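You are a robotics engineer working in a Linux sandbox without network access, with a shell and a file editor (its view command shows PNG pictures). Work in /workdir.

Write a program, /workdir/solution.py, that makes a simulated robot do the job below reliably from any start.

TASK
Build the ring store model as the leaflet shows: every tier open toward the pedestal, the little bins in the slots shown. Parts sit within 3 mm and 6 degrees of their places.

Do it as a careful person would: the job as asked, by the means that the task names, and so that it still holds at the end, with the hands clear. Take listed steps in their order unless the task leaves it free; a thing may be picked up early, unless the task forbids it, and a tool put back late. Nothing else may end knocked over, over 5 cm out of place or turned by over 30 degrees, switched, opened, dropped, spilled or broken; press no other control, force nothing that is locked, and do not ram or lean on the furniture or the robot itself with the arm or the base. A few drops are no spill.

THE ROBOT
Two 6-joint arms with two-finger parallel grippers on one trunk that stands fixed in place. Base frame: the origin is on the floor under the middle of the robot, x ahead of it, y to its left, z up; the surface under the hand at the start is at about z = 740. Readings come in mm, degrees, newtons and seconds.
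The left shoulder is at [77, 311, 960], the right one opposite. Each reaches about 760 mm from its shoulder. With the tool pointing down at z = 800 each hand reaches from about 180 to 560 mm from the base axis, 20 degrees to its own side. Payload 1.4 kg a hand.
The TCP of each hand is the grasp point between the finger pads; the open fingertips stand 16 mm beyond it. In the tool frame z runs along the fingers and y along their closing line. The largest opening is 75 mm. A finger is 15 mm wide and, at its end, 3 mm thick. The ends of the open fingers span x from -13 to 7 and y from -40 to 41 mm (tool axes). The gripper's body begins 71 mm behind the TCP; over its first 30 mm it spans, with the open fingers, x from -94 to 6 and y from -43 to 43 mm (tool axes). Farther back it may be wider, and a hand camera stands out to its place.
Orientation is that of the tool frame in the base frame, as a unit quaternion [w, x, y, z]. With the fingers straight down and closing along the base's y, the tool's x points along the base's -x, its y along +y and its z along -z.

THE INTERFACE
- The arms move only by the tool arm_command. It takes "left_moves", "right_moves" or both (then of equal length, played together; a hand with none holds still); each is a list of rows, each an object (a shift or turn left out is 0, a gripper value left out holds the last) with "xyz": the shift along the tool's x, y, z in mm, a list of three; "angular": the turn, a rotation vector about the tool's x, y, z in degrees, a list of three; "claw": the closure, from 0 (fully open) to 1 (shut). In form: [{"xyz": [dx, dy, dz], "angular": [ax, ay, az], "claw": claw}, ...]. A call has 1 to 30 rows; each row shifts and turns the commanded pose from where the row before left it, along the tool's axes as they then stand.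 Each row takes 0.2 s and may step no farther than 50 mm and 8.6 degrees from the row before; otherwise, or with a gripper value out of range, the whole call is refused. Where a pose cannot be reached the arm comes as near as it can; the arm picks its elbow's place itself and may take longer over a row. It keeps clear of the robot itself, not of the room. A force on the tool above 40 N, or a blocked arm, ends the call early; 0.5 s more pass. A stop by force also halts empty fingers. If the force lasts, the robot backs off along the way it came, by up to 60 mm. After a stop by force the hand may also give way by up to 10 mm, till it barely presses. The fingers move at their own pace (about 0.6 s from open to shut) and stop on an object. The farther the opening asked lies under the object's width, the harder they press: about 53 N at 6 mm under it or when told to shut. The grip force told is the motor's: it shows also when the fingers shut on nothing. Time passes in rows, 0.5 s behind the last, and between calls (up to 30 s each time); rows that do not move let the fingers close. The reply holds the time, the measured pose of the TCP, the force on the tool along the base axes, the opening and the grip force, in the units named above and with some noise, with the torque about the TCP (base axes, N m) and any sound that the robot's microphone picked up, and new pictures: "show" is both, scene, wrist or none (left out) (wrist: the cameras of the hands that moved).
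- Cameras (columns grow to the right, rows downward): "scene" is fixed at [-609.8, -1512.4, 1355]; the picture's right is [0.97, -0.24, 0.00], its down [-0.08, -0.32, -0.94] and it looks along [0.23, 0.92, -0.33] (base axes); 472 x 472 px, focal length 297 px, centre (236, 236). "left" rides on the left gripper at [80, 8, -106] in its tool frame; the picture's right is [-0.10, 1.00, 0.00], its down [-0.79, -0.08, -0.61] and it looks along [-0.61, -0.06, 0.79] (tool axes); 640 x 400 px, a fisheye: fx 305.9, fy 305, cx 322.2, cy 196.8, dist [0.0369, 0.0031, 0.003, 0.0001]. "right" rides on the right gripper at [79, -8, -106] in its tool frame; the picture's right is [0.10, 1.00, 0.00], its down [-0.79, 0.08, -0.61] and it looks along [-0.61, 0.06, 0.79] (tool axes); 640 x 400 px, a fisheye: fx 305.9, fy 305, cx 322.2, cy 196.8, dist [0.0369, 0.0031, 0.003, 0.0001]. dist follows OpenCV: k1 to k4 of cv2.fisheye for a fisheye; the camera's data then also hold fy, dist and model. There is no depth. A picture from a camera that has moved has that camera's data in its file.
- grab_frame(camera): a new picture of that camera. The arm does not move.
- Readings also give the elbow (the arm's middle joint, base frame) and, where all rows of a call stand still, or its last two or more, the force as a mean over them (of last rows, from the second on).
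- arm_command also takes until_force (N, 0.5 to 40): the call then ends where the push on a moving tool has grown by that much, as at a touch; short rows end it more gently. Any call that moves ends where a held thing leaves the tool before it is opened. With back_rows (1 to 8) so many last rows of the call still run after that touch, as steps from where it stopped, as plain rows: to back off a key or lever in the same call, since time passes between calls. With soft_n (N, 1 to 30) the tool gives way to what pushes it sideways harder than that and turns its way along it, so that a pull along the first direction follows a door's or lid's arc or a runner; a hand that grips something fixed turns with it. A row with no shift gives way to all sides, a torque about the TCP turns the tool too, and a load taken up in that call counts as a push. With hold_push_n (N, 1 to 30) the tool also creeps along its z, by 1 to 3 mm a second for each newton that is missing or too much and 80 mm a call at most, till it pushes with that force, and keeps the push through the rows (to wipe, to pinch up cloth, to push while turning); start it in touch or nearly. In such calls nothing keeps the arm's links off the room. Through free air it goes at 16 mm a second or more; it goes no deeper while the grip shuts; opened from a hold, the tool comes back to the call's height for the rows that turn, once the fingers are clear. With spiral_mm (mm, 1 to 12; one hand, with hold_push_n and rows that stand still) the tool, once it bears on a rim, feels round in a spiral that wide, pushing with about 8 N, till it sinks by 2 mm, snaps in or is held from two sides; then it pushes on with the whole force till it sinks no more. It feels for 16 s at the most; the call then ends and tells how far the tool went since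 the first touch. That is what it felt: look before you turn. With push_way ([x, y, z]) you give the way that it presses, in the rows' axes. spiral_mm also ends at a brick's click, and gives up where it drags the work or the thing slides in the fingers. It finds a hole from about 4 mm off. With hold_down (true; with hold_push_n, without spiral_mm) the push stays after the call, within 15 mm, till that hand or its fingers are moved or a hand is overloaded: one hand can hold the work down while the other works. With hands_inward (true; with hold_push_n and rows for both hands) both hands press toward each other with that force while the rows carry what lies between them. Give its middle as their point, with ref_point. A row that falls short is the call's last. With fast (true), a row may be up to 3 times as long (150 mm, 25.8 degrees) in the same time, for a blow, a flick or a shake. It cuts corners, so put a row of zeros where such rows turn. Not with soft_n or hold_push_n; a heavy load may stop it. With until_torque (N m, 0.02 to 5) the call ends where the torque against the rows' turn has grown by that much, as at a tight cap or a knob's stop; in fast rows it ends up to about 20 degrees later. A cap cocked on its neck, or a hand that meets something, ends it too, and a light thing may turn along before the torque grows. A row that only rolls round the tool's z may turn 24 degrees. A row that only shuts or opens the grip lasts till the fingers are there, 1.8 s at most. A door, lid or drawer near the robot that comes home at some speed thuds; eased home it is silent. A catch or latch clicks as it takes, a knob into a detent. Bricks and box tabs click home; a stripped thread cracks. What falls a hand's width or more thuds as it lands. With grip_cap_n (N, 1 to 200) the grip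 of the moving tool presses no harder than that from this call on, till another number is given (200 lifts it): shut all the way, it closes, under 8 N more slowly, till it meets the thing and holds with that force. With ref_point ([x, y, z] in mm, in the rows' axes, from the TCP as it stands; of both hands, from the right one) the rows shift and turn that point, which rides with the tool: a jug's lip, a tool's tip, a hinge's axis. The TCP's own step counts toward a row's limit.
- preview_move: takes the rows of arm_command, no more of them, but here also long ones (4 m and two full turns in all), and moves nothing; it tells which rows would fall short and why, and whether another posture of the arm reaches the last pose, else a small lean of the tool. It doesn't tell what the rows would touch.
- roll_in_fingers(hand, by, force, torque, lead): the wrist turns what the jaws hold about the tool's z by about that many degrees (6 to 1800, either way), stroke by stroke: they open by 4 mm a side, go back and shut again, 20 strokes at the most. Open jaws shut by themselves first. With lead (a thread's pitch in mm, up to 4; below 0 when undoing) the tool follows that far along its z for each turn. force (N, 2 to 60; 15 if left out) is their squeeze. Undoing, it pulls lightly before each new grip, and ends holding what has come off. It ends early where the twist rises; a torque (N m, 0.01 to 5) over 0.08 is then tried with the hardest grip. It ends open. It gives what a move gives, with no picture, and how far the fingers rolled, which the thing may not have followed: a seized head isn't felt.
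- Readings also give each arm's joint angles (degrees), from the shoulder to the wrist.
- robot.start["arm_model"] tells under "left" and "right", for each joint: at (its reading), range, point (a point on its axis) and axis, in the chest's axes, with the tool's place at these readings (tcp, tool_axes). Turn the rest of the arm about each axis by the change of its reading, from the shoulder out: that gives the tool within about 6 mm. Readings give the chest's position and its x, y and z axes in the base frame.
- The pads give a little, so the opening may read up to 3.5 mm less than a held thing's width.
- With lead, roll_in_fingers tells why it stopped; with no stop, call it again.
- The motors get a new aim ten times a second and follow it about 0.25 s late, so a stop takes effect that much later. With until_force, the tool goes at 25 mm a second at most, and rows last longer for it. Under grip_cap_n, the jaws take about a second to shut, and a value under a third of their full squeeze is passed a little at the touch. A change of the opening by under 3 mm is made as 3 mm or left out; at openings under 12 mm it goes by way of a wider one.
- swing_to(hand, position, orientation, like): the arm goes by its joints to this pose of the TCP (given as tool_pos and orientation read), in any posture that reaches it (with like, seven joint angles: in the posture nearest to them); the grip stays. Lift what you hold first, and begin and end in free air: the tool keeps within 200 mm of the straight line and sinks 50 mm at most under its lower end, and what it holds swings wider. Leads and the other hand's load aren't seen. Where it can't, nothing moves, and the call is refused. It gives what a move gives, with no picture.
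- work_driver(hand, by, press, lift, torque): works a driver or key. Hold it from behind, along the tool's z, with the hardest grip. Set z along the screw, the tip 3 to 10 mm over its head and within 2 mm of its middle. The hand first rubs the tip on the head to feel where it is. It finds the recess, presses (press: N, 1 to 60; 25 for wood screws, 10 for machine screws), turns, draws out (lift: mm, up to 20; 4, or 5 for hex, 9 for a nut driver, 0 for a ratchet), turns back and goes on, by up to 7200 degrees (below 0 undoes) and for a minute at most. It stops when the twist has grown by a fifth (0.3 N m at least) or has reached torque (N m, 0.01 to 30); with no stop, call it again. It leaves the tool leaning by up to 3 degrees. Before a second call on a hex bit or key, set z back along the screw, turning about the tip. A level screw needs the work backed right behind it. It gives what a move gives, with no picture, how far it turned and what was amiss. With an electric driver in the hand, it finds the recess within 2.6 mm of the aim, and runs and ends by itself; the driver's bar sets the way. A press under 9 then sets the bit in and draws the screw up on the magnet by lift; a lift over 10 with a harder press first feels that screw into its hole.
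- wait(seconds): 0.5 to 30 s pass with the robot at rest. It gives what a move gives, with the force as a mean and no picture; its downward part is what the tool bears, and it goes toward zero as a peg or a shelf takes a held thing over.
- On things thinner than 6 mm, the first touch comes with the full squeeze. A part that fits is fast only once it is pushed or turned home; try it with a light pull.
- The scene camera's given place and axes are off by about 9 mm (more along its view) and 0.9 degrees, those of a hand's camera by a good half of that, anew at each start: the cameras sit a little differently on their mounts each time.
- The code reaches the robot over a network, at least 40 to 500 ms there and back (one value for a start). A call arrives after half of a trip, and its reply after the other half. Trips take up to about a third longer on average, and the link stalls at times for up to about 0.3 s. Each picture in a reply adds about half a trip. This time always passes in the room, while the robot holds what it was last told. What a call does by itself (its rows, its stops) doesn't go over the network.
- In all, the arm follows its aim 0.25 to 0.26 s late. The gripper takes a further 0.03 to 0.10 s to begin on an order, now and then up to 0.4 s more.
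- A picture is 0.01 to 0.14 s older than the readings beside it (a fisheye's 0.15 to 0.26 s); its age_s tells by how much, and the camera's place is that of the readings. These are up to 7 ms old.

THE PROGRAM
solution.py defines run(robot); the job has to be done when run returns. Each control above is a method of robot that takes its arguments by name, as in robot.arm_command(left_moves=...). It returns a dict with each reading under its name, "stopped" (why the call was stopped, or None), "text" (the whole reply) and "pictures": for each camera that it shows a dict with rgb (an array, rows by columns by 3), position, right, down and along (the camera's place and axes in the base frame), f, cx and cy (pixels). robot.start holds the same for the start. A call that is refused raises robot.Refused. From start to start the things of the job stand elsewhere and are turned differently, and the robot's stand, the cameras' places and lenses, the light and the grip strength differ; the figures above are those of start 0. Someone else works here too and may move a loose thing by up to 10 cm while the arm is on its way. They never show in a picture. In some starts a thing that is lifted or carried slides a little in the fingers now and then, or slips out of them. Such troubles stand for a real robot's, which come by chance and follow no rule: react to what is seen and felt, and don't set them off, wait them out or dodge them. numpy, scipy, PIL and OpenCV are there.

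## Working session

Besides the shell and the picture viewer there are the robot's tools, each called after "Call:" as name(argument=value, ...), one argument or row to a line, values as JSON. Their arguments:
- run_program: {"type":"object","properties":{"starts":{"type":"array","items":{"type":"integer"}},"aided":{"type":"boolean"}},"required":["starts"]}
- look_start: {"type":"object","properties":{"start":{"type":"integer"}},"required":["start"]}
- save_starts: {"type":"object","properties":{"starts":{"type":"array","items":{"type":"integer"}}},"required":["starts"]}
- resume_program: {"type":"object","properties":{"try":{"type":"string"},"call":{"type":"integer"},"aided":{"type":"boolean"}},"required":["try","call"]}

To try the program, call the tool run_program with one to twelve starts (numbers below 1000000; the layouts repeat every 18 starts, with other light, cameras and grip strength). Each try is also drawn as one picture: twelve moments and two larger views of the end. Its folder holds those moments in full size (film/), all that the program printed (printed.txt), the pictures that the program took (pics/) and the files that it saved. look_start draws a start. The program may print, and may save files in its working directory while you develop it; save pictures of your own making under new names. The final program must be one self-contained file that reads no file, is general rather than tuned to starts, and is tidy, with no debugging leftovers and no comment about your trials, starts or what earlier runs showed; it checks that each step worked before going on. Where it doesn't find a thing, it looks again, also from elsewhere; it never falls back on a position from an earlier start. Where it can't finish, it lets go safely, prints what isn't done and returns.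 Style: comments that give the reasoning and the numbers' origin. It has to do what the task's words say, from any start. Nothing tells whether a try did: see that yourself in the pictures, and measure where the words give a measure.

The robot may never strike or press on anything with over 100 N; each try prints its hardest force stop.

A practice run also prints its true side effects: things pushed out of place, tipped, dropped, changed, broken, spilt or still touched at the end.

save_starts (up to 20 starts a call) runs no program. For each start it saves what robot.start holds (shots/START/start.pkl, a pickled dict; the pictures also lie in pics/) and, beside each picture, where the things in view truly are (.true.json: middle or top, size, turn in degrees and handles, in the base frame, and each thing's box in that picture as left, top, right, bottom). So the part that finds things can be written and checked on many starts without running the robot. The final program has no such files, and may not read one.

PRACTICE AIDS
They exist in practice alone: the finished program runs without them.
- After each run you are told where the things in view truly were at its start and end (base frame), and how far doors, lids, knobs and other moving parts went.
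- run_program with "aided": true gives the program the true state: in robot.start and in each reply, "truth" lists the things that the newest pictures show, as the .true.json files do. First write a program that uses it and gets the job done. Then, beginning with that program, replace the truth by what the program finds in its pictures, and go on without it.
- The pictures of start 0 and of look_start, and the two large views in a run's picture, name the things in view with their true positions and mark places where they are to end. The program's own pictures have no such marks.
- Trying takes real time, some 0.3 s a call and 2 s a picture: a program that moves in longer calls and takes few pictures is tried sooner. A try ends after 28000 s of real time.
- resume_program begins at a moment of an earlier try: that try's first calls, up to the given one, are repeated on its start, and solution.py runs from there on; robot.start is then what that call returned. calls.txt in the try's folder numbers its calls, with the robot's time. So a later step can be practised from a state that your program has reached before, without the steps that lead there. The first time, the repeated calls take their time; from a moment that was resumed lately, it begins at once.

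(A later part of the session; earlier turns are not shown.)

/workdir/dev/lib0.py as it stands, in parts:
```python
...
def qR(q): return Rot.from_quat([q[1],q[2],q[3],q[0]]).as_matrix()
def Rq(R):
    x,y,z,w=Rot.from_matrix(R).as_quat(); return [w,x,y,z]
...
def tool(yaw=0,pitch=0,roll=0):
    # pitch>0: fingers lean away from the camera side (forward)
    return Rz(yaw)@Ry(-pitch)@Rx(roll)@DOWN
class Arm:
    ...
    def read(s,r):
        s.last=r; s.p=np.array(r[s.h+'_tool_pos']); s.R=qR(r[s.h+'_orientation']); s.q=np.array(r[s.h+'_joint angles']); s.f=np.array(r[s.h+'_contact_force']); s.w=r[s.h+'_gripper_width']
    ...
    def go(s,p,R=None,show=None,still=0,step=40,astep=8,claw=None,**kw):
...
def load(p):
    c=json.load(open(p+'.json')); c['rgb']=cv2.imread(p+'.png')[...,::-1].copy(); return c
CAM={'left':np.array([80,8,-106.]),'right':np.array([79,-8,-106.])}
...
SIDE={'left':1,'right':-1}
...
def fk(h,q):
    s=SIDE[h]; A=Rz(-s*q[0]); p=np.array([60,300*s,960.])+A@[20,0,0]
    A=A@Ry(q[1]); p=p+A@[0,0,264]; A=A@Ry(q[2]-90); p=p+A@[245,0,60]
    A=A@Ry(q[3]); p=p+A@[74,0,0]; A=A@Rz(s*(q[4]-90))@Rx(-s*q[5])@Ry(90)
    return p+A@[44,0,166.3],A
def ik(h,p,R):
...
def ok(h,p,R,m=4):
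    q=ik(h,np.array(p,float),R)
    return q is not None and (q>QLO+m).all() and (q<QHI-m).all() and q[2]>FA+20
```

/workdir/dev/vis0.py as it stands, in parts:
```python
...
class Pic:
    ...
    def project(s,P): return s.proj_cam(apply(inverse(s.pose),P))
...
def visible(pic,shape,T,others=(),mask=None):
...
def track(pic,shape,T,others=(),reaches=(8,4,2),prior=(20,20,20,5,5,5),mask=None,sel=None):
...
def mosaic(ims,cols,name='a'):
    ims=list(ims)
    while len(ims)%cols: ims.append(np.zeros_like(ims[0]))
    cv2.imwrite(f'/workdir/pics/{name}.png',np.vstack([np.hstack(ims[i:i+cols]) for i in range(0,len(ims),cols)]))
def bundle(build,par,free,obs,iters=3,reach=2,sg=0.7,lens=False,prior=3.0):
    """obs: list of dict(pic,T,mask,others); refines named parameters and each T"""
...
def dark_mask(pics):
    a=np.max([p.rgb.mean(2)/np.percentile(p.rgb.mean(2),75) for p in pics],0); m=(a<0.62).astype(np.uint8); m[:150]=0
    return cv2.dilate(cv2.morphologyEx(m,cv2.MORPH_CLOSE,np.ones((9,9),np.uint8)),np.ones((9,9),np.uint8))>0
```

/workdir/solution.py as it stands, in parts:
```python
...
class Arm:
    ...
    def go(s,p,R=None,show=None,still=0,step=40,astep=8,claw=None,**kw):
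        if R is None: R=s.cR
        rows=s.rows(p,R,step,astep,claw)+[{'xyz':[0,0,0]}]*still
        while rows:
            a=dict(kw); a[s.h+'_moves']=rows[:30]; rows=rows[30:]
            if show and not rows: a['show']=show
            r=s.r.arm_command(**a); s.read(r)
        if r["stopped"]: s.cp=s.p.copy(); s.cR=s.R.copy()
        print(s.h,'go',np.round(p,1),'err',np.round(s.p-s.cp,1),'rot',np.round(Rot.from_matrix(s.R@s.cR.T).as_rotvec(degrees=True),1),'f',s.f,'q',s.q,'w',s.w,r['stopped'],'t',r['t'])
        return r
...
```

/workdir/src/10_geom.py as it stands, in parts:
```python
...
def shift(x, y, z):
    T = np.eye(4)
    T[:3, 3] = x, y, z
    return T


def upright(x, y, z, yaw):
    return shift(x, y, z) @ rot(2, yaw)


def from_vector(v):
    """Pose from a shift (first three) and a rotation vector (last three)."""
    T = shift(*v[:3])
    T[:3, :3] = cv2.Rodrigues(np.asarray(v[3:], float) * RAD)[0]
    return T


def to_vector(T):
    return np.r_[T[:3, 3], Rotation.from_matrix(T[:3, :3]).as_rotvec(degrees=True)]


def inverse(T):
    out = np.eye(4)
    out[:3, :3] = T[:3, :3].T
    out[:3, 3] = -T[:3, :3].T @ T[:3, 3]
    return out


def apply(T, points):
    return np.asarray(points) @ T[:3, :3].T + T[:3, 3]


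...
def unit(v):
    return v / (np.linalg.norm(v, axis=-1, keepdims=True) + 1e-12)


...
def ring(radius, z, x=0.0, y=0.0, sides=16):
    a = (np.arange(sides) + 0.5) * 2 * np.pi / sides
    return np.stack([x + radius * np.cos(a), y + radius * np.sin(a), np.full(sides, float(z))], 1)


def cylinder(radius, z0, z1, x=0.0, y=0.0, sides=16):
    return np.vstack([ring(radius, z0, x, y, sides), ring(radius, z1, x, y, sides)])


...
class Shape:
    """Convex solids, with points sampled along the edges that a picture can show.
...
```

```bash
cd /workdir
cat dev/lib0.py - > solution.py <<'E'
def run(robot):
    rng=np.random.default_rng(1); log=[]
    A={h:Arm(robot,h) for h in SIDE}
    import builtins
    def rec(a,r,tag,h=None):
        h=h or a.h
        log.append(dict(h=h,tag=tag,cp=A[h].cp.copy(),cR=A[h].cR.copy(),r={k:v for k,v in r.items() if k!='pictures'},pic=r['pictures'].get(h)))
    def path_ok(a,p,R):
        rv=Rot.from_matrix(a.cR.T@R).as_rotvec()
        return all(ok(a.h,a.cp+(p-a.cp)*t,a.cR@Rot.from_rotvec(rv*t).as_matrix(),3) for t in np.linspace(0.1,1,10))
    for h,s in SIDE.items(): A[h].go([280,380*s,980],tool(0,10))
    def tour(h,tag,P,n,dist,zmin,pmax=40):
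        a=A[h]; k=0; yaws=np.linspace(-110,110,n)
        for tries in range(20000):
            if k==n: break
            rad=np.degrees(np.arctan2(P[1]-300*SIDE[h],P[0]-60))
            R=tool(rad+yaws[k]*(1-tries/20000)+rng.uniform(-15,15),rng.uniform(-25,5) if k%3==1 else rng.uniform(15,pmax),rng.uniform(-15,15)); an=rng.uniform(0.22,0.4)
            d=R@np.array([-np.sin(an),0,np.cos(an)]); p=P-d*rng.uniform(*dist)-R@CAM[h]
            if p[2]<zmin or (p+R@CAM[h])[2]<zmin+40 or p[0]>590 or not path_ok(a,p,R): continue
            r=a.go(p,R,still=3,show='wrist'); rec(a,r,tag); k+=1
    tour('left','tier',np.array([372,407,762]),9,(120,150),815)
    tour('left','beam',np.array([545,290,750]),5,(150,220),820)
    A['left'].go([280,380,980],tool(0,10))
    tour('right','bin',np.array([295,-347,755]),6,(120,150),850)
    tour('right','ped',np.array([382,-500,770]),5,(120,160),835)
    tour('right','sign',np.array([475,-296,765]),6,(120,160),835)
    A['right'].go([350,-300,950],tool(0,10))
    tour('right','arm',np.array([268,-206,780]),9,(140,180),860,50)
    a=A['right']; a.go([300,-300,980],tool(0,20))
    for c in (0.0,0.25,0.5,0.75,1.0):
        r=a.go(a.cp,claw=c,still=4,show='wrist'); rec(a,r,'claw')
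    a.go(a.cp,claw=0)
    # the right camera looks at the left gripper
    r=robot.swing_to(hand='right',position=[330,-130,1000],orientation=Rq(tool(90,50))); print(r['text'][:400]); a.cp=np.array([330,-130,1000.]); a.cR=tool(90,50)
    l=A['left']
    for yaw,pitch,z in [(0,10,900),(60,10,900),(-80,10,900),(0,40,900)]:
        l.go([340,130,z],tool(yaw,pitch),still=2); r=robot.grab_frame(camera='right'); r2=a.go(a.cp,still=1,show='wrist'); rec(a,r2,'grip'); log[-1]['lc']=(l.cp,l.cR)
    print({k:v for k,v in r.items() if k!='pictures'})
    pickle.dump(log,open('log.pkl','wb'))
E
```

```text
(no output)
```

Call:
run_program(
  starts=[3],
)

```text
start 3: the program ran to its end; ended at 82 s after 31 calls; force stops 0; side effects: none; picture: runs/007_start3/film.png
truly, at the start (base frame, mm): model base middle [445.0, -10.0, 751.0], turned -90.0 degrees; rack tier middle [274.0, 192.0, 762.0], turned -3.0 degrees; rack tier middle [277.0, 62.0, 762.0], turned -81.0 degrees; rack tier middle [289.0, 434.0, 762.0], turned 105.0 degrees; model bin middle [275.0, -49.0, 755.0], turned 60.0 degrees; model bin middle [598.0, -246.0, 755.0], turned -18.0 degrees; rack tier middle [305.0, 305.0, 762.0], turned 178.0 degrees; rack tier middle [365.0, 198.0, 762.0], turned 144.0 degrees; rack tier middle [372.0, 407.0, 762.0], turned -5.0 degrees; model bin middle [295.0, -347.0, 755.0], turned 83.0 degrees; model bin middle [441.0, -361.0, 755.0], turned 70.0 degrees; rack tier middle [685.0, 313.0, 762.0], turned 143.0 degrees; rack tier middle [467.0, 280.0, 762.0], turned 65.0 degrees; rack tier middle [471.0, 431.0, 762.0], turned 53.0 degrees; model bin middle [365.0, -230.0, 755.0], turned 61.0 degrees; model bin middle [595.0, -163.0, 755.0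], turned -166.0 degrees
truly, at the end (base frame, mm): model base middle [445.0, -10.0, 751.0], turned -90.0 degrees; rack tier middle [274.0, 192.0, 762.0], turned -3.0 degrees; rack tier middle [277.0, 62.0, 762.0], turned -81.0 degrees; rack tier middle [289.0, 434.0, 762.0], turned 105.0 degrees; model bin middle [275.0, -49.0, 755.0], turned 60.0 degrees; model bin middle [598.0, -246.0, 755.0], turned -18.0 degrees; rack tier middle [305.0, 305.0, 762.0], turned 178.0 degrees; rack tier middle [365.0, 198.0, 762.0], turned 144.0 degrees; rack tier middle [372.0, 407.0, 762.0], turned -5.0 degrees; model bin middle [295.0, -347.0, 755.0], turned 83.0 degrees; model bin middle [441.0, -361.0, 755.0], turned 70.0 degrees; rack tier middle [685.0, 313.0, 762.0], turned 143.0 degrees; rack tier middle [467.0, 280.0, 762.0], turned 65.0 degrees; rack tier middle [471.0, 431.0, 762.0], turned 53.0 degrees; model bin middle [365.0, -230.0, 755.0], turned 61.0 degrees; model bin middle [595.0, -163.0, 755.0], turned -166.0 degrees
r [ 3.  -1.9  2.9] rot [-0.2 -0.6 -0.6] f [3.1 0.2 2.3] q [ -0.3 -15.9   0.  117.5  57.8  90.3   0.3] w 56.0 None t 47.3
right go [ 300. -300.  980.] err [ 2.9 -1.4  2.8] rot [-0.2 -0.6 -0.6] f [1.9 0.1 3.2] q [-1.000e-01 -1.590e+01  0.000e+00  1.176e+02  5.780e+01  9.040e+01
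  3.000e-01] w 38.0 None t 49.8
right go [ 300. -300.  980.] err [ 2.7 -1.5  2.6] rot [-0.1 -0.5 -0.6] f [1.7 0.  2.2] q [ -0.3 -15.9   0.  117.6  57.8  90.2   0.3] w 19.1 None t 52.2
right go [ 300. -300.  980.] err [ 2.6 -1.1  2.4] rot [-0.1 -0.5 -0.5] f [ 2.3 -0.8  2.8] q [-1.000e-01 -1.590e+01  0.000e+00  1.176e+02  5.780e+01  9.020e+01
  3.000e-01] w 0.0 None t 54.6
right go [ 300. -300.  980.] err [ 2.4 -1.   2.3] rot [-0.  -0.5 -0.5] f [ 2.3 -0.8  2.8] q [-1.000e-01 -1.590e+01  0.000e+00  1.177e+02  5.780e+01  9.020e+01
  3.000e-01] w 75.1 None t 56.4
t: 58.0
left_tool_pos: [285.6, 378.8, 980.6]
left_orientation: [0.092, -0.006, 0.996, -0.004]
left_contact_force: [2.9, 0.0, 0.9]
left_ft_torque: [-0.01, -0.07, 0.09]
left_gripper_width: 75.1
left_finger_force: 0.1
left_joint angles: [-18.7, -7.3, 0.0, 110.3, 67.0, 86.3, -17.7]
left_elbow: [46.9, 295.8, 1222.0]
right_tool_pos: [323.7, -139.4, 992.2]
right_orientation: [0.273, -0.619, 0.677, 0.289]
left go [340 130 900] err [-7.6  2.6  0.3] rot [-0.2  0.8 -0.6] f [-4.2  3.  -0.8] q [ 30.   13.5   0.  106.9  51.5  94.3  29.1] w 75.1 None t 60.8
right go [ 330. -130. 1000.] err [-5.1 -3.7 -3.9] rot [-0.9  1.  -0.6] f [-3.8 -0.4 -3.6] q [ 14.6  -3.7   0.  110.7  57.   42.9 -67.3] w 75.1 None t 62.8
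left go [340 130 900] err [-1.9 -2.4  0.6] rot [-0.7 -0.  -1.1] f [-2.8  1.1  0.1] q [ 29.   13.7   0.  106.3  59.1  99.4  87.8] w 75.1 None t 66.0
right go [ 330. -130. 1000.] err [-4.7 -3.5 -3.2] rot [-0.9  0.9 -0.7] f [-4.2  0.8 -2.3] q [ 14.6  -3.7   0.  110.6  57.   42.9 -67.3] w 75.1 None t 68.1
left go [340 130 900] err [2.9 2.1 1.2] rot [-0.  -1.   1.5] f [-1.4  2.2 -1.4] q [ 32.7  14.1   0.  105.8  52.4  83.3 -45.5] w 75.1 None t 73.3
right go [ 330. -130. 1000.] err [-4.3 -3.3 -2.8] rot [-0.9  0.8 -0.5] f [-3.2  0.  -1.6] q [ 14.6  -3.7   0.  110.5  57.   42.9 -67.4] w 75.1 None t 75.4
left go [340 130 900] err [-0.2  1.6 -1.7] rot [ 0.5  1.4 -0.6] f [ 3.6 -1.6  1.6] q [ 38.8  -4.    0.  132.3  19.8 113.1  31.5] w 75.1 None t 79.2
right go [ 330. -130. 1000.] err [-4.  -3.1 -2.4] rot [-0.8  0.7 -0.6] f [-2.8 -0.6 -1.5] q [ 14.6  -3.7   0.  110.4  57.   42.9 -67.4] w 75.1 None t 81.3
{'stopped': None, 'text': 'taken', 'taken': ''}
```

```bash
cd /workdir; cp runs/007_start3/log.pkl dev/log7.pkl; python3 - <<'E'
exec(open('/workdir/dev/vis0.py').read())
log=pickle.load(open('dev/log7.pkl','rb')); print([e['tag'] for e in log])
g=[e['pic']['rgb'][::-1,::-1,::-1] for e in log if e['tag']=='grip']+[e['pic']['rgb'][::-1,::-1,::-1] for e in log if e['tag']=='claw'][2::2]
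g=[(255*(x/255.)**0.6).astype(np.uint8) for x in g]
mosaic(g,2)
E
```

```text
['tier', 'beam', 'beam', 'beam', 'beam', 'beam', 'ped', 'claw', 'claw', 'claw', 'claw', 'claw', 'grip', 'grip', 'grip', 'grip']
```

View /workdir/pics/a.png

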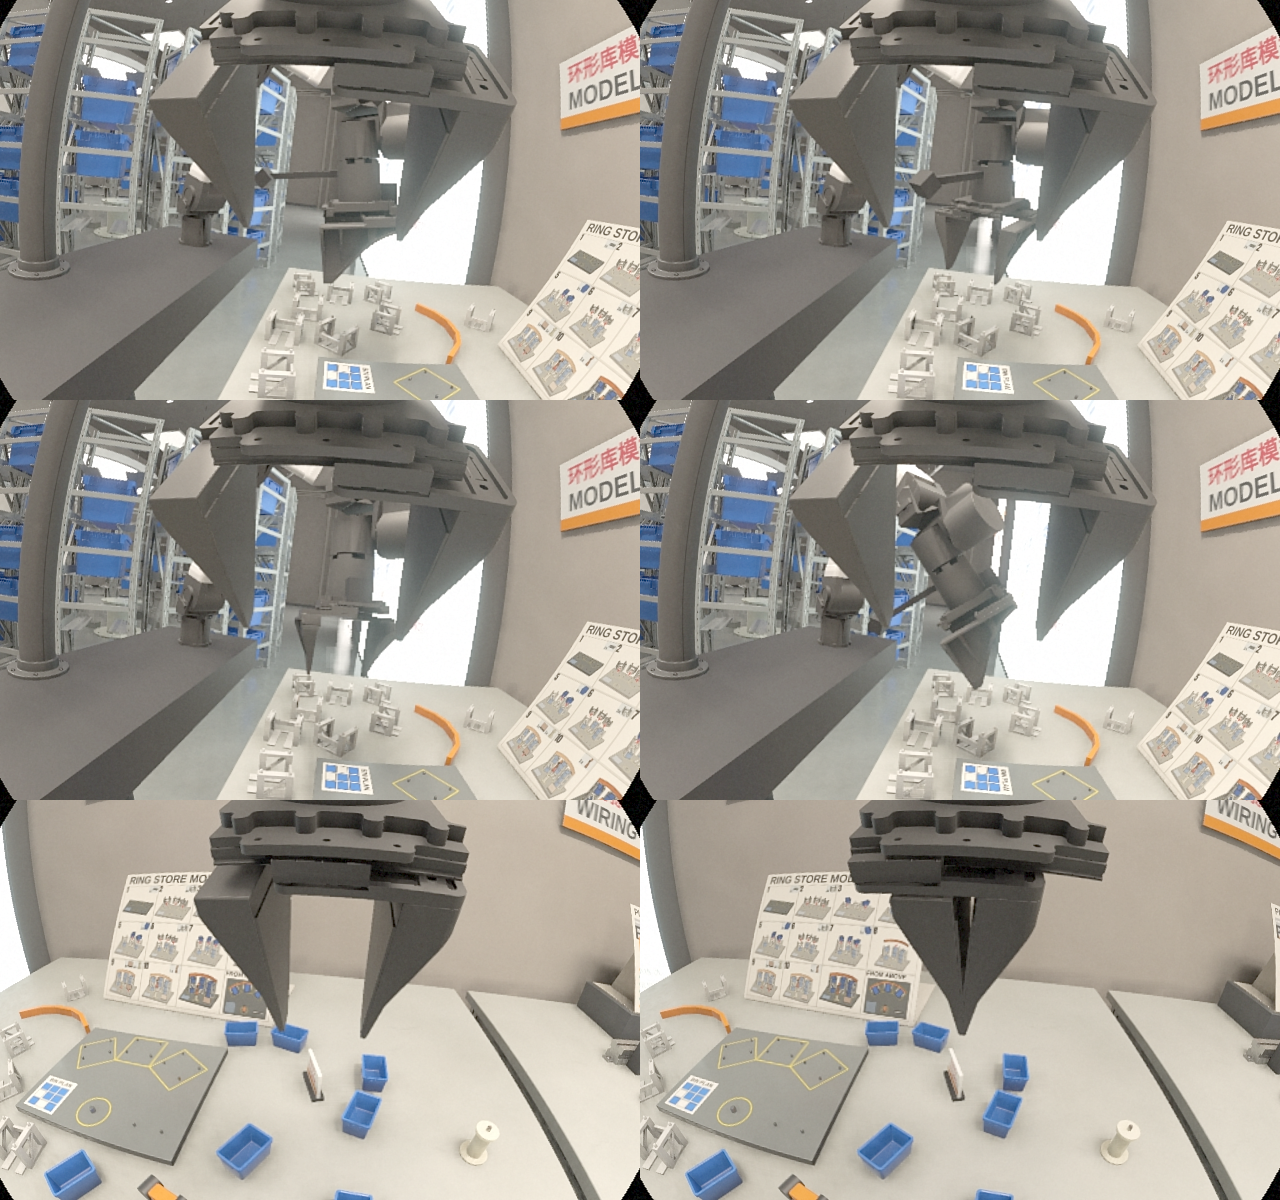

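```bash
cd /workdir; python3 - <<'E'
s=open('solution.py').read()
s=s.replace("""p=P-d*rng.uniform(*dist)-R@CAM[h]
""","""p=P-d*rng.uniform(*dist)-R@CAM[h]
            while p[2]<zmin: p=p-d*3
""").replace("rng.uniform(-25,5) if k%3==1 else","rng.uniform(-25,5) if (k%3==1 and tries%50) else")
s=s.replace("for tries in range(20000):","tries=0\n        while k<n:\n            tries+=1").replace("(1-tries/20000)","max(0,1-tries/600)").replace("k+=1\n","k+=1; tries=0\n").replace("if k==n: break","if tries>3000: k+=1; tries=0; continue")
s=s.replace("9,(120,150),815","10,(120,150),808").replace("    tour('left','beam',np.array([545,290,750]),5,(150,220),820)\n","")
s=s.replace("tour('right','bin',np.array([295,-347,755]),6,(120,150),850)","tour('right','bin',np.array([295,-347,755]),6,(120,150),815)")
s=s.replace("(120,160),835","(120,160),820").replace("(140,180),860,50","(140,180),845,50")
i=s.index("    for c in (0.0"); j=s.index("    pickle.dump")
s=s[:i]+"""    # the right camera looks at the left gripper
    a.go([330,-130,1000],tool(90,50)); a.go([340,-20,990],tool(90,60))
    l=A['left']; l.go([340,200,950],tool(0,10))
    for yaw,pitch,y,z,c in [(0,10,120,910,0),(90,10,140,910,0),(-85,10,90,910,0),(-85,10,90,910,1)]:
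        l.go([340,y,z],tool(yaw,pitch),still=4,claw=c); r2=a.go(a.cp,still=1,show='wrist'); rec(a,r2,'grip')
"""+s[j:]
s=s.replace("        print(s.h,'go'","        if r['stopped']: print(s.h,'go'")
open('solution.py','w').write(s)
E
```

```text
(no output)
```

Call:
run_program(
  starts=[3],
)

```text
start 3: the program ran to its end; ended at 166 s after 52 calls; force stops 0; side effects: none; picture: runs/008_start3/film.png
truly, at the start (base frame, mm): model base middle [445.0, -10.0, 751.0], turned -90.0 degrees; rack tier middle [274.0, 192.0, 762.0], turned -3.0 degrees; rack tier middle [277.0, 62.0, 762.0], turned -81.0 degrees; rack tier middle [289.0, 434.0, 762.0], turned 105.0 degrees; model bin middle [275.0, -49.0, 755.0], turned 60.0 degrees; model bin middle [598.0, -246.0, 755.0], turned -18.0 degrees; rack tier middle [305.0, 305.0, 762.0], turned 178.0 degrees; rack tier middle [365.0, 198.0, 762.0], turned 144.0 degrees; rack tier middle [372.0, 407.0, 762.0], turned -5.0 degrees; model bin middle [295.0, -347.0, 755.0], turned 83.0 degrees; model bin middle [441.0, -361.0, 755.0], turned 70.0 degrees; rack tier middle [685.0, 313.0, 762.0], turned 143.0 degrees; rack tier middle [467.0, 280.0, 762.0], turned 65.0 degrees; rack tier middle [471.0, 431.0, 762.0], turned 53.0 degrees; model bin middle [365.0, -230.0, 755.0], turned 61.0 degrees; model bin middle [595.0, -163.0, 755.0], turned -166.0 degrees
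truly, at the end (base frame, mm): model base middle [445.0, -10.0, 751.0], turned -90.0 degrees; rack tier middle [274.0, 192.0, 762.0], turned -3.0 degrees; rack tier middle [277.0, 62.0, 762.0], turned -81.0 degrees; rack tier middle [289.0, 434.0, 762.0], turned 105.0 degrees; model bin middle [275.0, -49.0, 755.0], turned 60.0 degrees; model bin middle [598.0, -246.0, 755.0], turned -18.0 degrees; rack tier middle [305.0, 305.0, 762.0], turned 178.0 degrees; rack tier middle [365.0, 198.0, 762.0], turned 144.0 degrees; rack tier middle [372.0, 407.0, 762.0], turned -5.0 degrees; model bin middle [295.0, -347.0, 755.0], turned 83.0 degrees; model bin middle [441.0, -361.0, 755.0], turned 70.0 degrees; rack tier middle [685.0, 313.0, 762.0], turned 143.0 degrees; rack tier middle [467.0, 280.0, 762.0], turned 65.0 degrees; rack tier middle [471.0, 431.0, 762.0], turned 53.0 degrees; model bin middle [365.0, -230.0, 755.0], turned 61.0 degrees; model bin middle [595.0, -163.0, 755.0], turned -166.0 degrees
```

```bash
cd /workdir; cp runs/008_start3/log.pkl dev/log8.pkl; python3 - <<'E'
exec(open('/workdir/dev/vis0.py').read())
log=pickle.load(open('dev/log8.pkl','rb')); print([e['tag'] for e in log])
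g=[e['pic']['rgb'][::-1,::-1,::-1][100:400,120:520] for e in log if e['tag']=='grip']
g=[cv2.resize((255*(x/255.)**0.6).astype(np.uint8),None,fx=1.8,fy=1.8,interpolation=cv2.INTER_CUBIC) for x in g]
mosaic(g,2)
E
```

```text
['tier', 'tier', 'tier', 'tier', 'tier', 'tier', 'tier', 'tier', 'tier', 'tier', 'bin', 'bin', 'bin', 'bin', 'bin', 'bin', 'ped', 'ped', 'ped', 'ped', 'ped', 'sign', 'sign', 'sign', 'sign', 'sign', 'sign', 'arm', 'arm', 'arm', 'arm', 'arm', 'arm', 'arm', 'arm', 'arm', 'grip', 'grip', 'grip', 'grip']
```

View /workdir/pics/a.png

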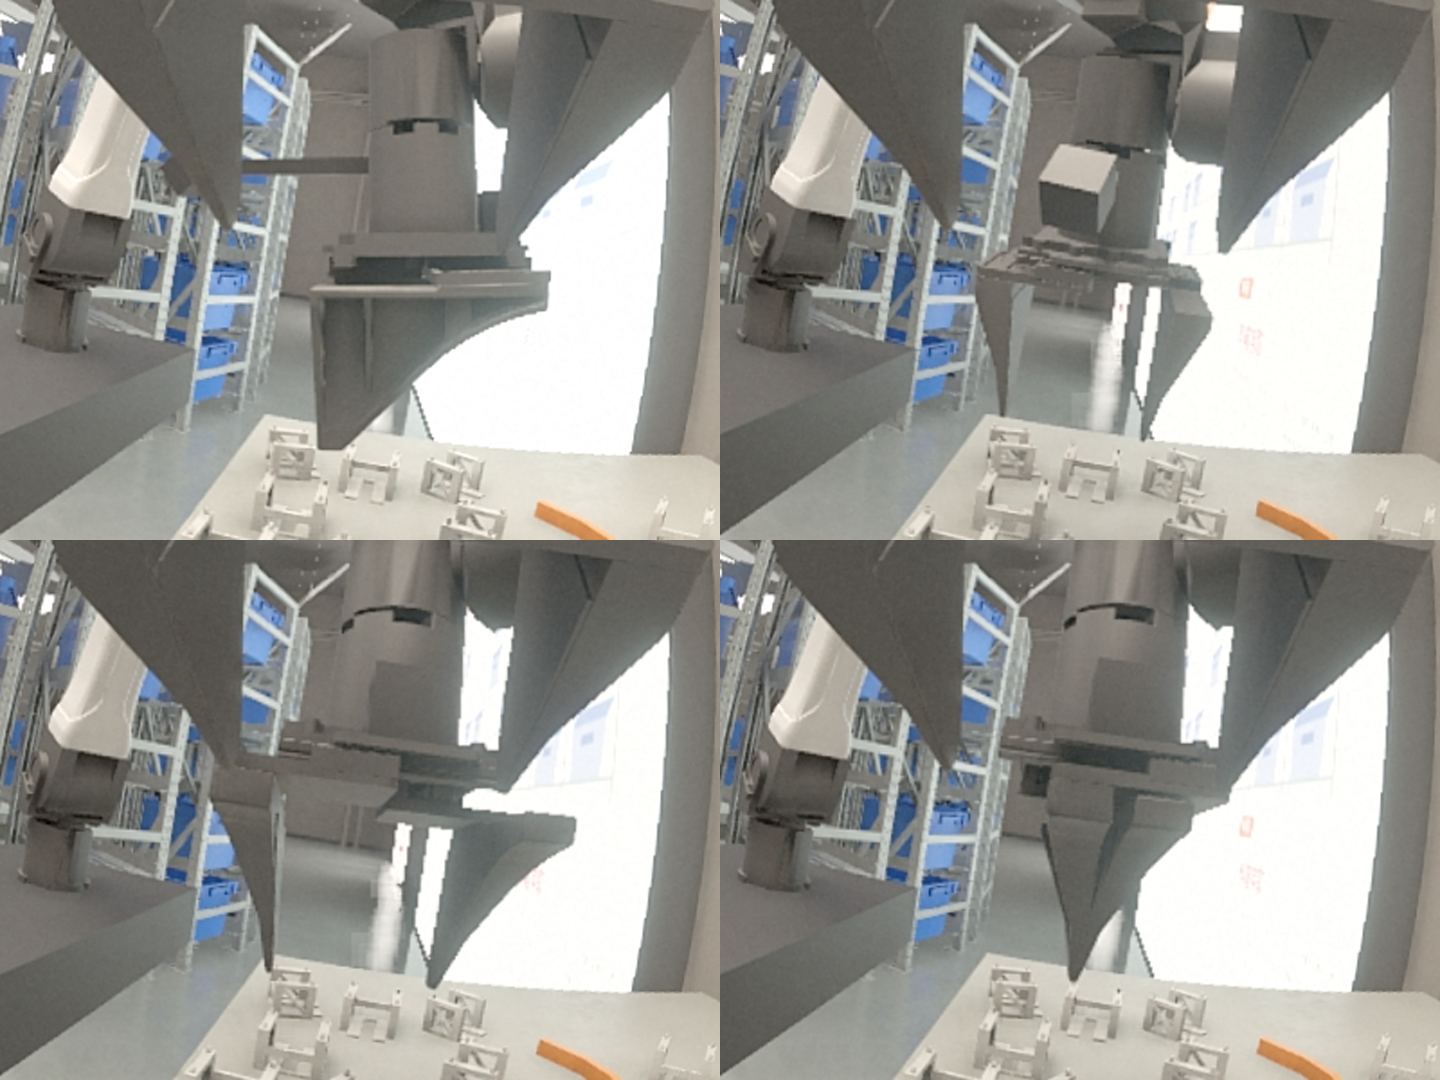

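```bash
cd /workdir; cat > dev/cal3.py <<'E'
exec(open('/workdir/dev/vis0.py').read())
sys.path.insert(0,'/workdir/dev')
import lib0,os
from scipy.optimize import least_squares
def FK(h,q):
    p,R=lib0.fk(h,q); T=np.eye(4); T[:3,:3]=R; T[:3,3]=p; return T
MOUNT={'left':from_vector([79.39,8.05,-106.06,-28.47,-31.33,91.73]),'right':from_vector([79.48,-7.88,-107.52,-30.59,-27.7,81.06])}
def getq(h,r):
    T=np.eye(4); T[:3,:3]=lib0.qR(r[h+'_orientation']); T[:3,3]=r[h+'_tool_pos']; q=np.delete(r[h+'_joint angles'],2)
    return least_squares(lambda x:np.r_[(x-q)/0.04,to_vector(inverse(T)@FK(h,x))/0.1],q).x
def toolpose(h,x,q,fr): 
    s=lib0.SIDE[h]; return shift(60,300*s,920)@from_vector(x[18:24])@shift(-60,-300*s,-920)@FK(h,q+x[:6]+x[6:12]*fr)
def campose(h,x,q,fr): return toolpose(h,x,q,fr)@MOUNT[h]@from_vector(x[12:18])
if not os.path.exists('/workdir/dev/x3.pkl'):
    X={}
    for h in ('left','right'):
        E=[e for e in pickle.load(open('/workdir/dev/pnp6.pkl','rb')) if e['h']==h]
        for e in E: e['qq']=getq(h,e['r']); e['fr']=lib0.ik(h,e['cp'],e['cR'])-e['qq']
        B=upright(445,-10,752,-90)
        X[h]=least_squares(lambda x:np.r_[np.ravel([to_vector(inverse(campose(h,x,e['qq'],e['fr']))@B@inverse(e['CB']))*[1,1,1,4,4,4] for e in E]),x*np.r_[[.2]*6,[2]*6,[.1]*3,[.6]*3,[.1]*3,[1]*3]],np.zeros(24)).x
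    pickle.dump(X,open('/workdir/dev/x3.pkl','wb'))
X=pickle.load(open('/workdir/dev/x3.pkl','rb'))
def loadlog(f):
    log=[e for e in pickle.load(open(f,'rb')) if e['pic'] is not None]
    for e in log:
        h=e['h']; e['pic']=Pic(e['pic']); e['qq']=getq(h,e['r']); e['fr']=lib0.ik(h,e['cp'],e['cR'])-e['qq']; e['pic'].pose=campose(h,X[h],e['qq'],e['fr'])
    return log
def upview(pic,P,half,size=400,bright=True):
    """pinhole view of point P with the vertical upright; returns image and pixel->ray"""
    e=pic.pose[:3,3]; d=np.linalg.norm(P-e); z=(P-e)/d; x=unit(np.cross(z,[0,0,1])); y=np.cross(z,x)
    a=(np.arange(size)-size/2)*2*half/size; u,v=np.meshgrid(a,a); uv=pic.project(P+u[...,None]*x+v[...,None]*y).astype(np.float32)
    im=cv2.remap(pic.rgb[...,::-1],uv[...,0],uv[...,1],cv2.INTER_CUBIC)
    im=np.clip(im*(245/np.percentile(im,99.7)),0,255).astype(np.uint8)
    def to(Q): r=Q-e; return np.stack([r@x,r@y],-1)/(r@z)[...,None]*d*size/(2*half)+size/2
    def ray(u,v): return e,unit(P+((u-size/2)*x+(v-size/2)*y)*2*half/size-e)
    return im,to,ray
def upover(pic,sh,T,half,size=400,mask=None,others=()):
    im,to,_=upview(pic,apply(T,sh.centre),half,size)
    for p in to(apply(T,sh.points[visible(pic,sh,T,others,mask)])): cv2.circle(im,(int(p[0]*16),int(p[1]*16)),12,(0,0,255) if im[...,2].mean()<1.15*im[...,0].mean() else (0,255,0),-1,cv2.LINE_AA,4)
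    return im
def trian(rs):
    A=sum(np.eye(3)-np.outer(d,d) for e,d in rs); return np.linalg.solve(A,sum((np.eye(3)-np.outer(d,d))@e for e,d in rs))
E
python3 - <<'E'
exec(open('/workdir/dev/cal3.py').read())
log=loadlog('dev/log8.pkl')
mosaic([upview(e['pic'],np.array([372,407,762.]),48,440)[0] for e in log if e['tag']=='tier'][:8],4)
E
```

```text
(no output)
```

View /workdir/pics/a.png

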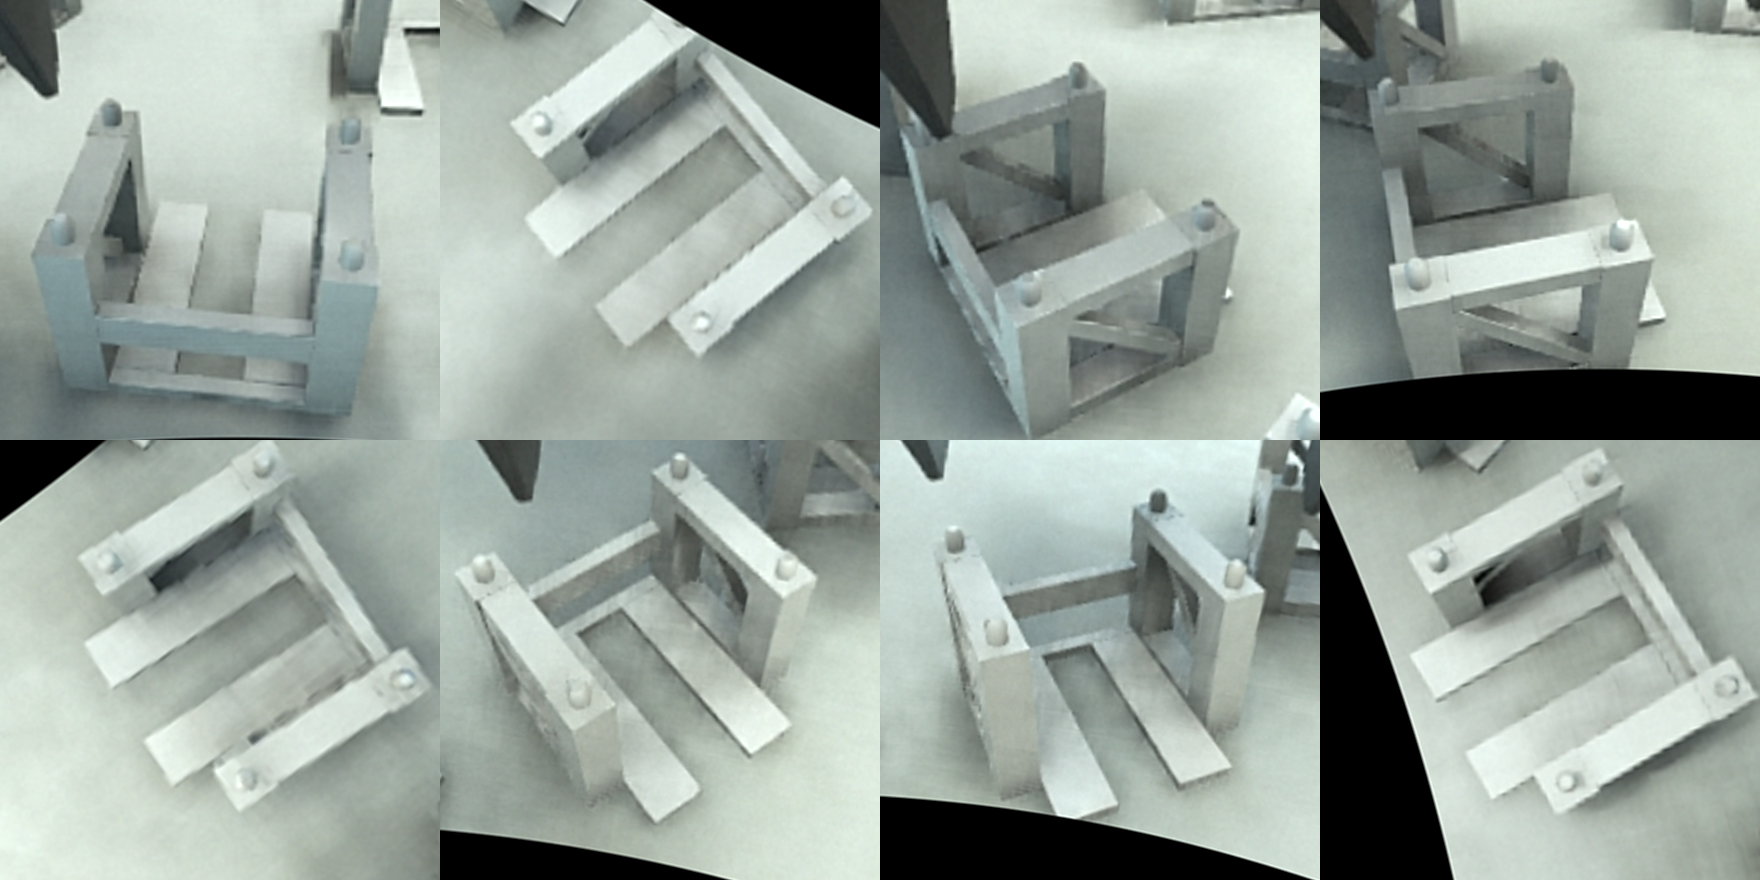

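```bash
cd /workdir; cat > dev/fittier.py <<'E'
exec(open('/workdir/dev/cal3.py').read())
def build(p):
    S=[]
    for s in (-1,1):
        m=np.array([s,1,1.]); x=p['sx']
        for y in (-p['sy'],p['sy']):
            S.append(box(x-p['pw'],x+p['pw'],y-p['pd'],y+p['pd'],0,p['h'])*m)
            S.append(np.vstack([cylinder(p['sr'],p['h'],p['h']+p['s1'],x,y,10),ring(p['sr']*.55,p['h']+p['s2'],x,y,10)])*m)
        a=p['sy']-p['pd']
        S.append(box(x-p['rw'],x+p['rw'],-a,a,p['h']-p['rh'],p['h'])*m)
        S.append(box(x-p['bw'],x+p['bw'],-a,a,0,p['bh'])*m)
        S.append(np.array([[x+i*p['dw'],y,z+k*p['dh']] for i in (-1,1) for y,z in ((-a,p['d0']),(a,p['d1'])) for k in (-1,1)])*m)
        S.append(box(p['u0'],p['u1'],p['uf'],p['fy0'],0,p['uh'])*m)
    w=p['sx']-p['pw']
    S.append(box(-w,w,p['ky0'],p['ky1'],p['kz0'],p['kz1']))
    S.append(box(-w,w,p['fy0'],p['fy1'],0,p['fh']))
    return Shape(S,(),1.5)
par=dict(sx=24.5,sy=18,pw=4.5,pd=4.5,h=39,sr=1.9,s1=3.2,s2=5,rw=4,rh=6,bw=4,bh=3,dw=1.5,dh=2,d0=5,d1=31,u0=7,u1=19,uf=-33.5,uh=2,ky0=18,ky1=21,kz0=18,kz1=26,fy0=16,fy1=22,fh=2.01)
if __name__=='__main__':
    log=loadlog('dev/log8.pkl'); mask=dark_mask([e['pic'] for e in log if e['h']=='left'])
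    obs=[e for e in log if e['tag']=='tier']; sh=build(par)
    for e in obs:
        e['mask']=mask; e['T'],e['q'],r=track(e['pic'],sh,upright(372,407,740,-5)@shift(0,5.5,0),reaches=(8,4),prior=(3,3,2,.5,.5,1),mask=mask)
    free=[k for k in par if k not in('sx',)]
    bundle(build,par,free,obs,3,4,1.5,prior=1); bundle(build,par,free,obs,5,2,0.7,prior=1)
    for e in obs: print(to_vector(e['T']),round(e['q'],2))
    sh=build(par); mosaic([upover(e['pic'],sh,e['T'],46,440,mask) for e in (obs[0],obs[2],obs[3],obs[4],obs[5],obs[6],obs[8],obs[9])],4)
    mosaic([upview(e['pic'],np.array({'bin':[295,-347,755.],'ped':[382,-500,770.],'sign':[475,-296,765.],'arm':[268,-206,780.]}[e['tag']]),52,290)[0] for e in log if e['tag'] in('bin','ped','sign','arm')][:24],6,'b')
E
python3 dev/fittier.py
```

```text
sy=17.68(0.02,-0.08) pw=4.59(0.01,+0.00) pd=4.64(0.02,+0.03) h=37.84(0.08,-0.22) sr=1.91(0.02,+0.01) s1=3.84(0.17,+0.00) s2=5.15(0.06,-0.04) rw=4.30(0.02,+0.01) rh=4.77(0.08,-0.05) bw=4.45(0.03,+0.11) bh=2.74(0.11,-0.07) dw=0.93(0.04,-0.19) dh=1.87(0.05,+0.08) d0=5.77(0.13,+0.02) d1=30.95(0.15,+0.04) u0=7.18(0.02,+0.02) u1=20.01(0.03,+0.12) uf=-33.99(0.05,-0.09) uh=1.55(0.08,-0.21) ky0=17.81(0.04,-0.02) ky1=20.73(0.05,+0.03) kz0=15.96(0.11,-0.51) kz1=24.07(0.09,-0.56) fy0=16.34(0.07,+0.28) fy1=22.00(0.06,+0.05) fh=0.99(0.10,-0.28) q 0.65 rms 0.44 
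sy=17.62(0.02,-0.01) pw=4.57(0.01,-0.00) pd=4.57(0.02,-0.01) h=36.99(0.09,-0.10) sr=2.01(0.02,-0.01) s1=3.81(0.16,+0.02) s2=5.01(0.06,-0.03) rw=4.28(0.02,-0.00) rh=4.81(0.08,+0.02) bw=4.49(0.04,-0.03) bh=2.50(0.12,-0.04) dw=0.20(0.04,-0.18) dh=2.45(0.06,+0.17) d0=4.53(0.14,-0.13) d1=30.68(0.17,-0.02) u0=7.26(0.02,-0.01) u1=19.93(0.04,-0.01) uf=-33.91(0.06,+0.05) uh=0.78(0.09,-0.12) ky0=17.85(0.05,+0.06) ky1=21.47(0.05,+0.21) kz0=14.48(0.11,-0.18) kz1=22.28(0.09,-0.24) fy0=16.81(0.07,+0.08) fy1=22.62(0.06,+0.08) fh=0.03(0.11,-0.17) q 0.69 rms 0.40 
[372.04 418.18 743.98  -0.21   0.28  -5.95] 0.67
[369.94 414.54 743.48   0.99   0.31  -6.16] 0.6
[372.75 417.12 742.97   0.61   0.06  -5.58] 0.71
[373.63 416.53 743.24   0.61  -0.21  -5.89] 0.71
[370.49 413.98 743.7    2.03   0.59  -5.08] 0.58
[374.28 417.28 743.55   0.76  -0.43  -5.73] 0.73
[374.72 417.02 742.85   0.58  -0.44  -6.11] 0.71
[373.33 416.03 744.61   0.83  -0.06  -5.39] 0.76
[374.69 417.38 742.97   0.69  -0.21  -5.75] 0.72
[373.35 416.5  743.64   0.49  -0.02  -5.47] 0.71
```

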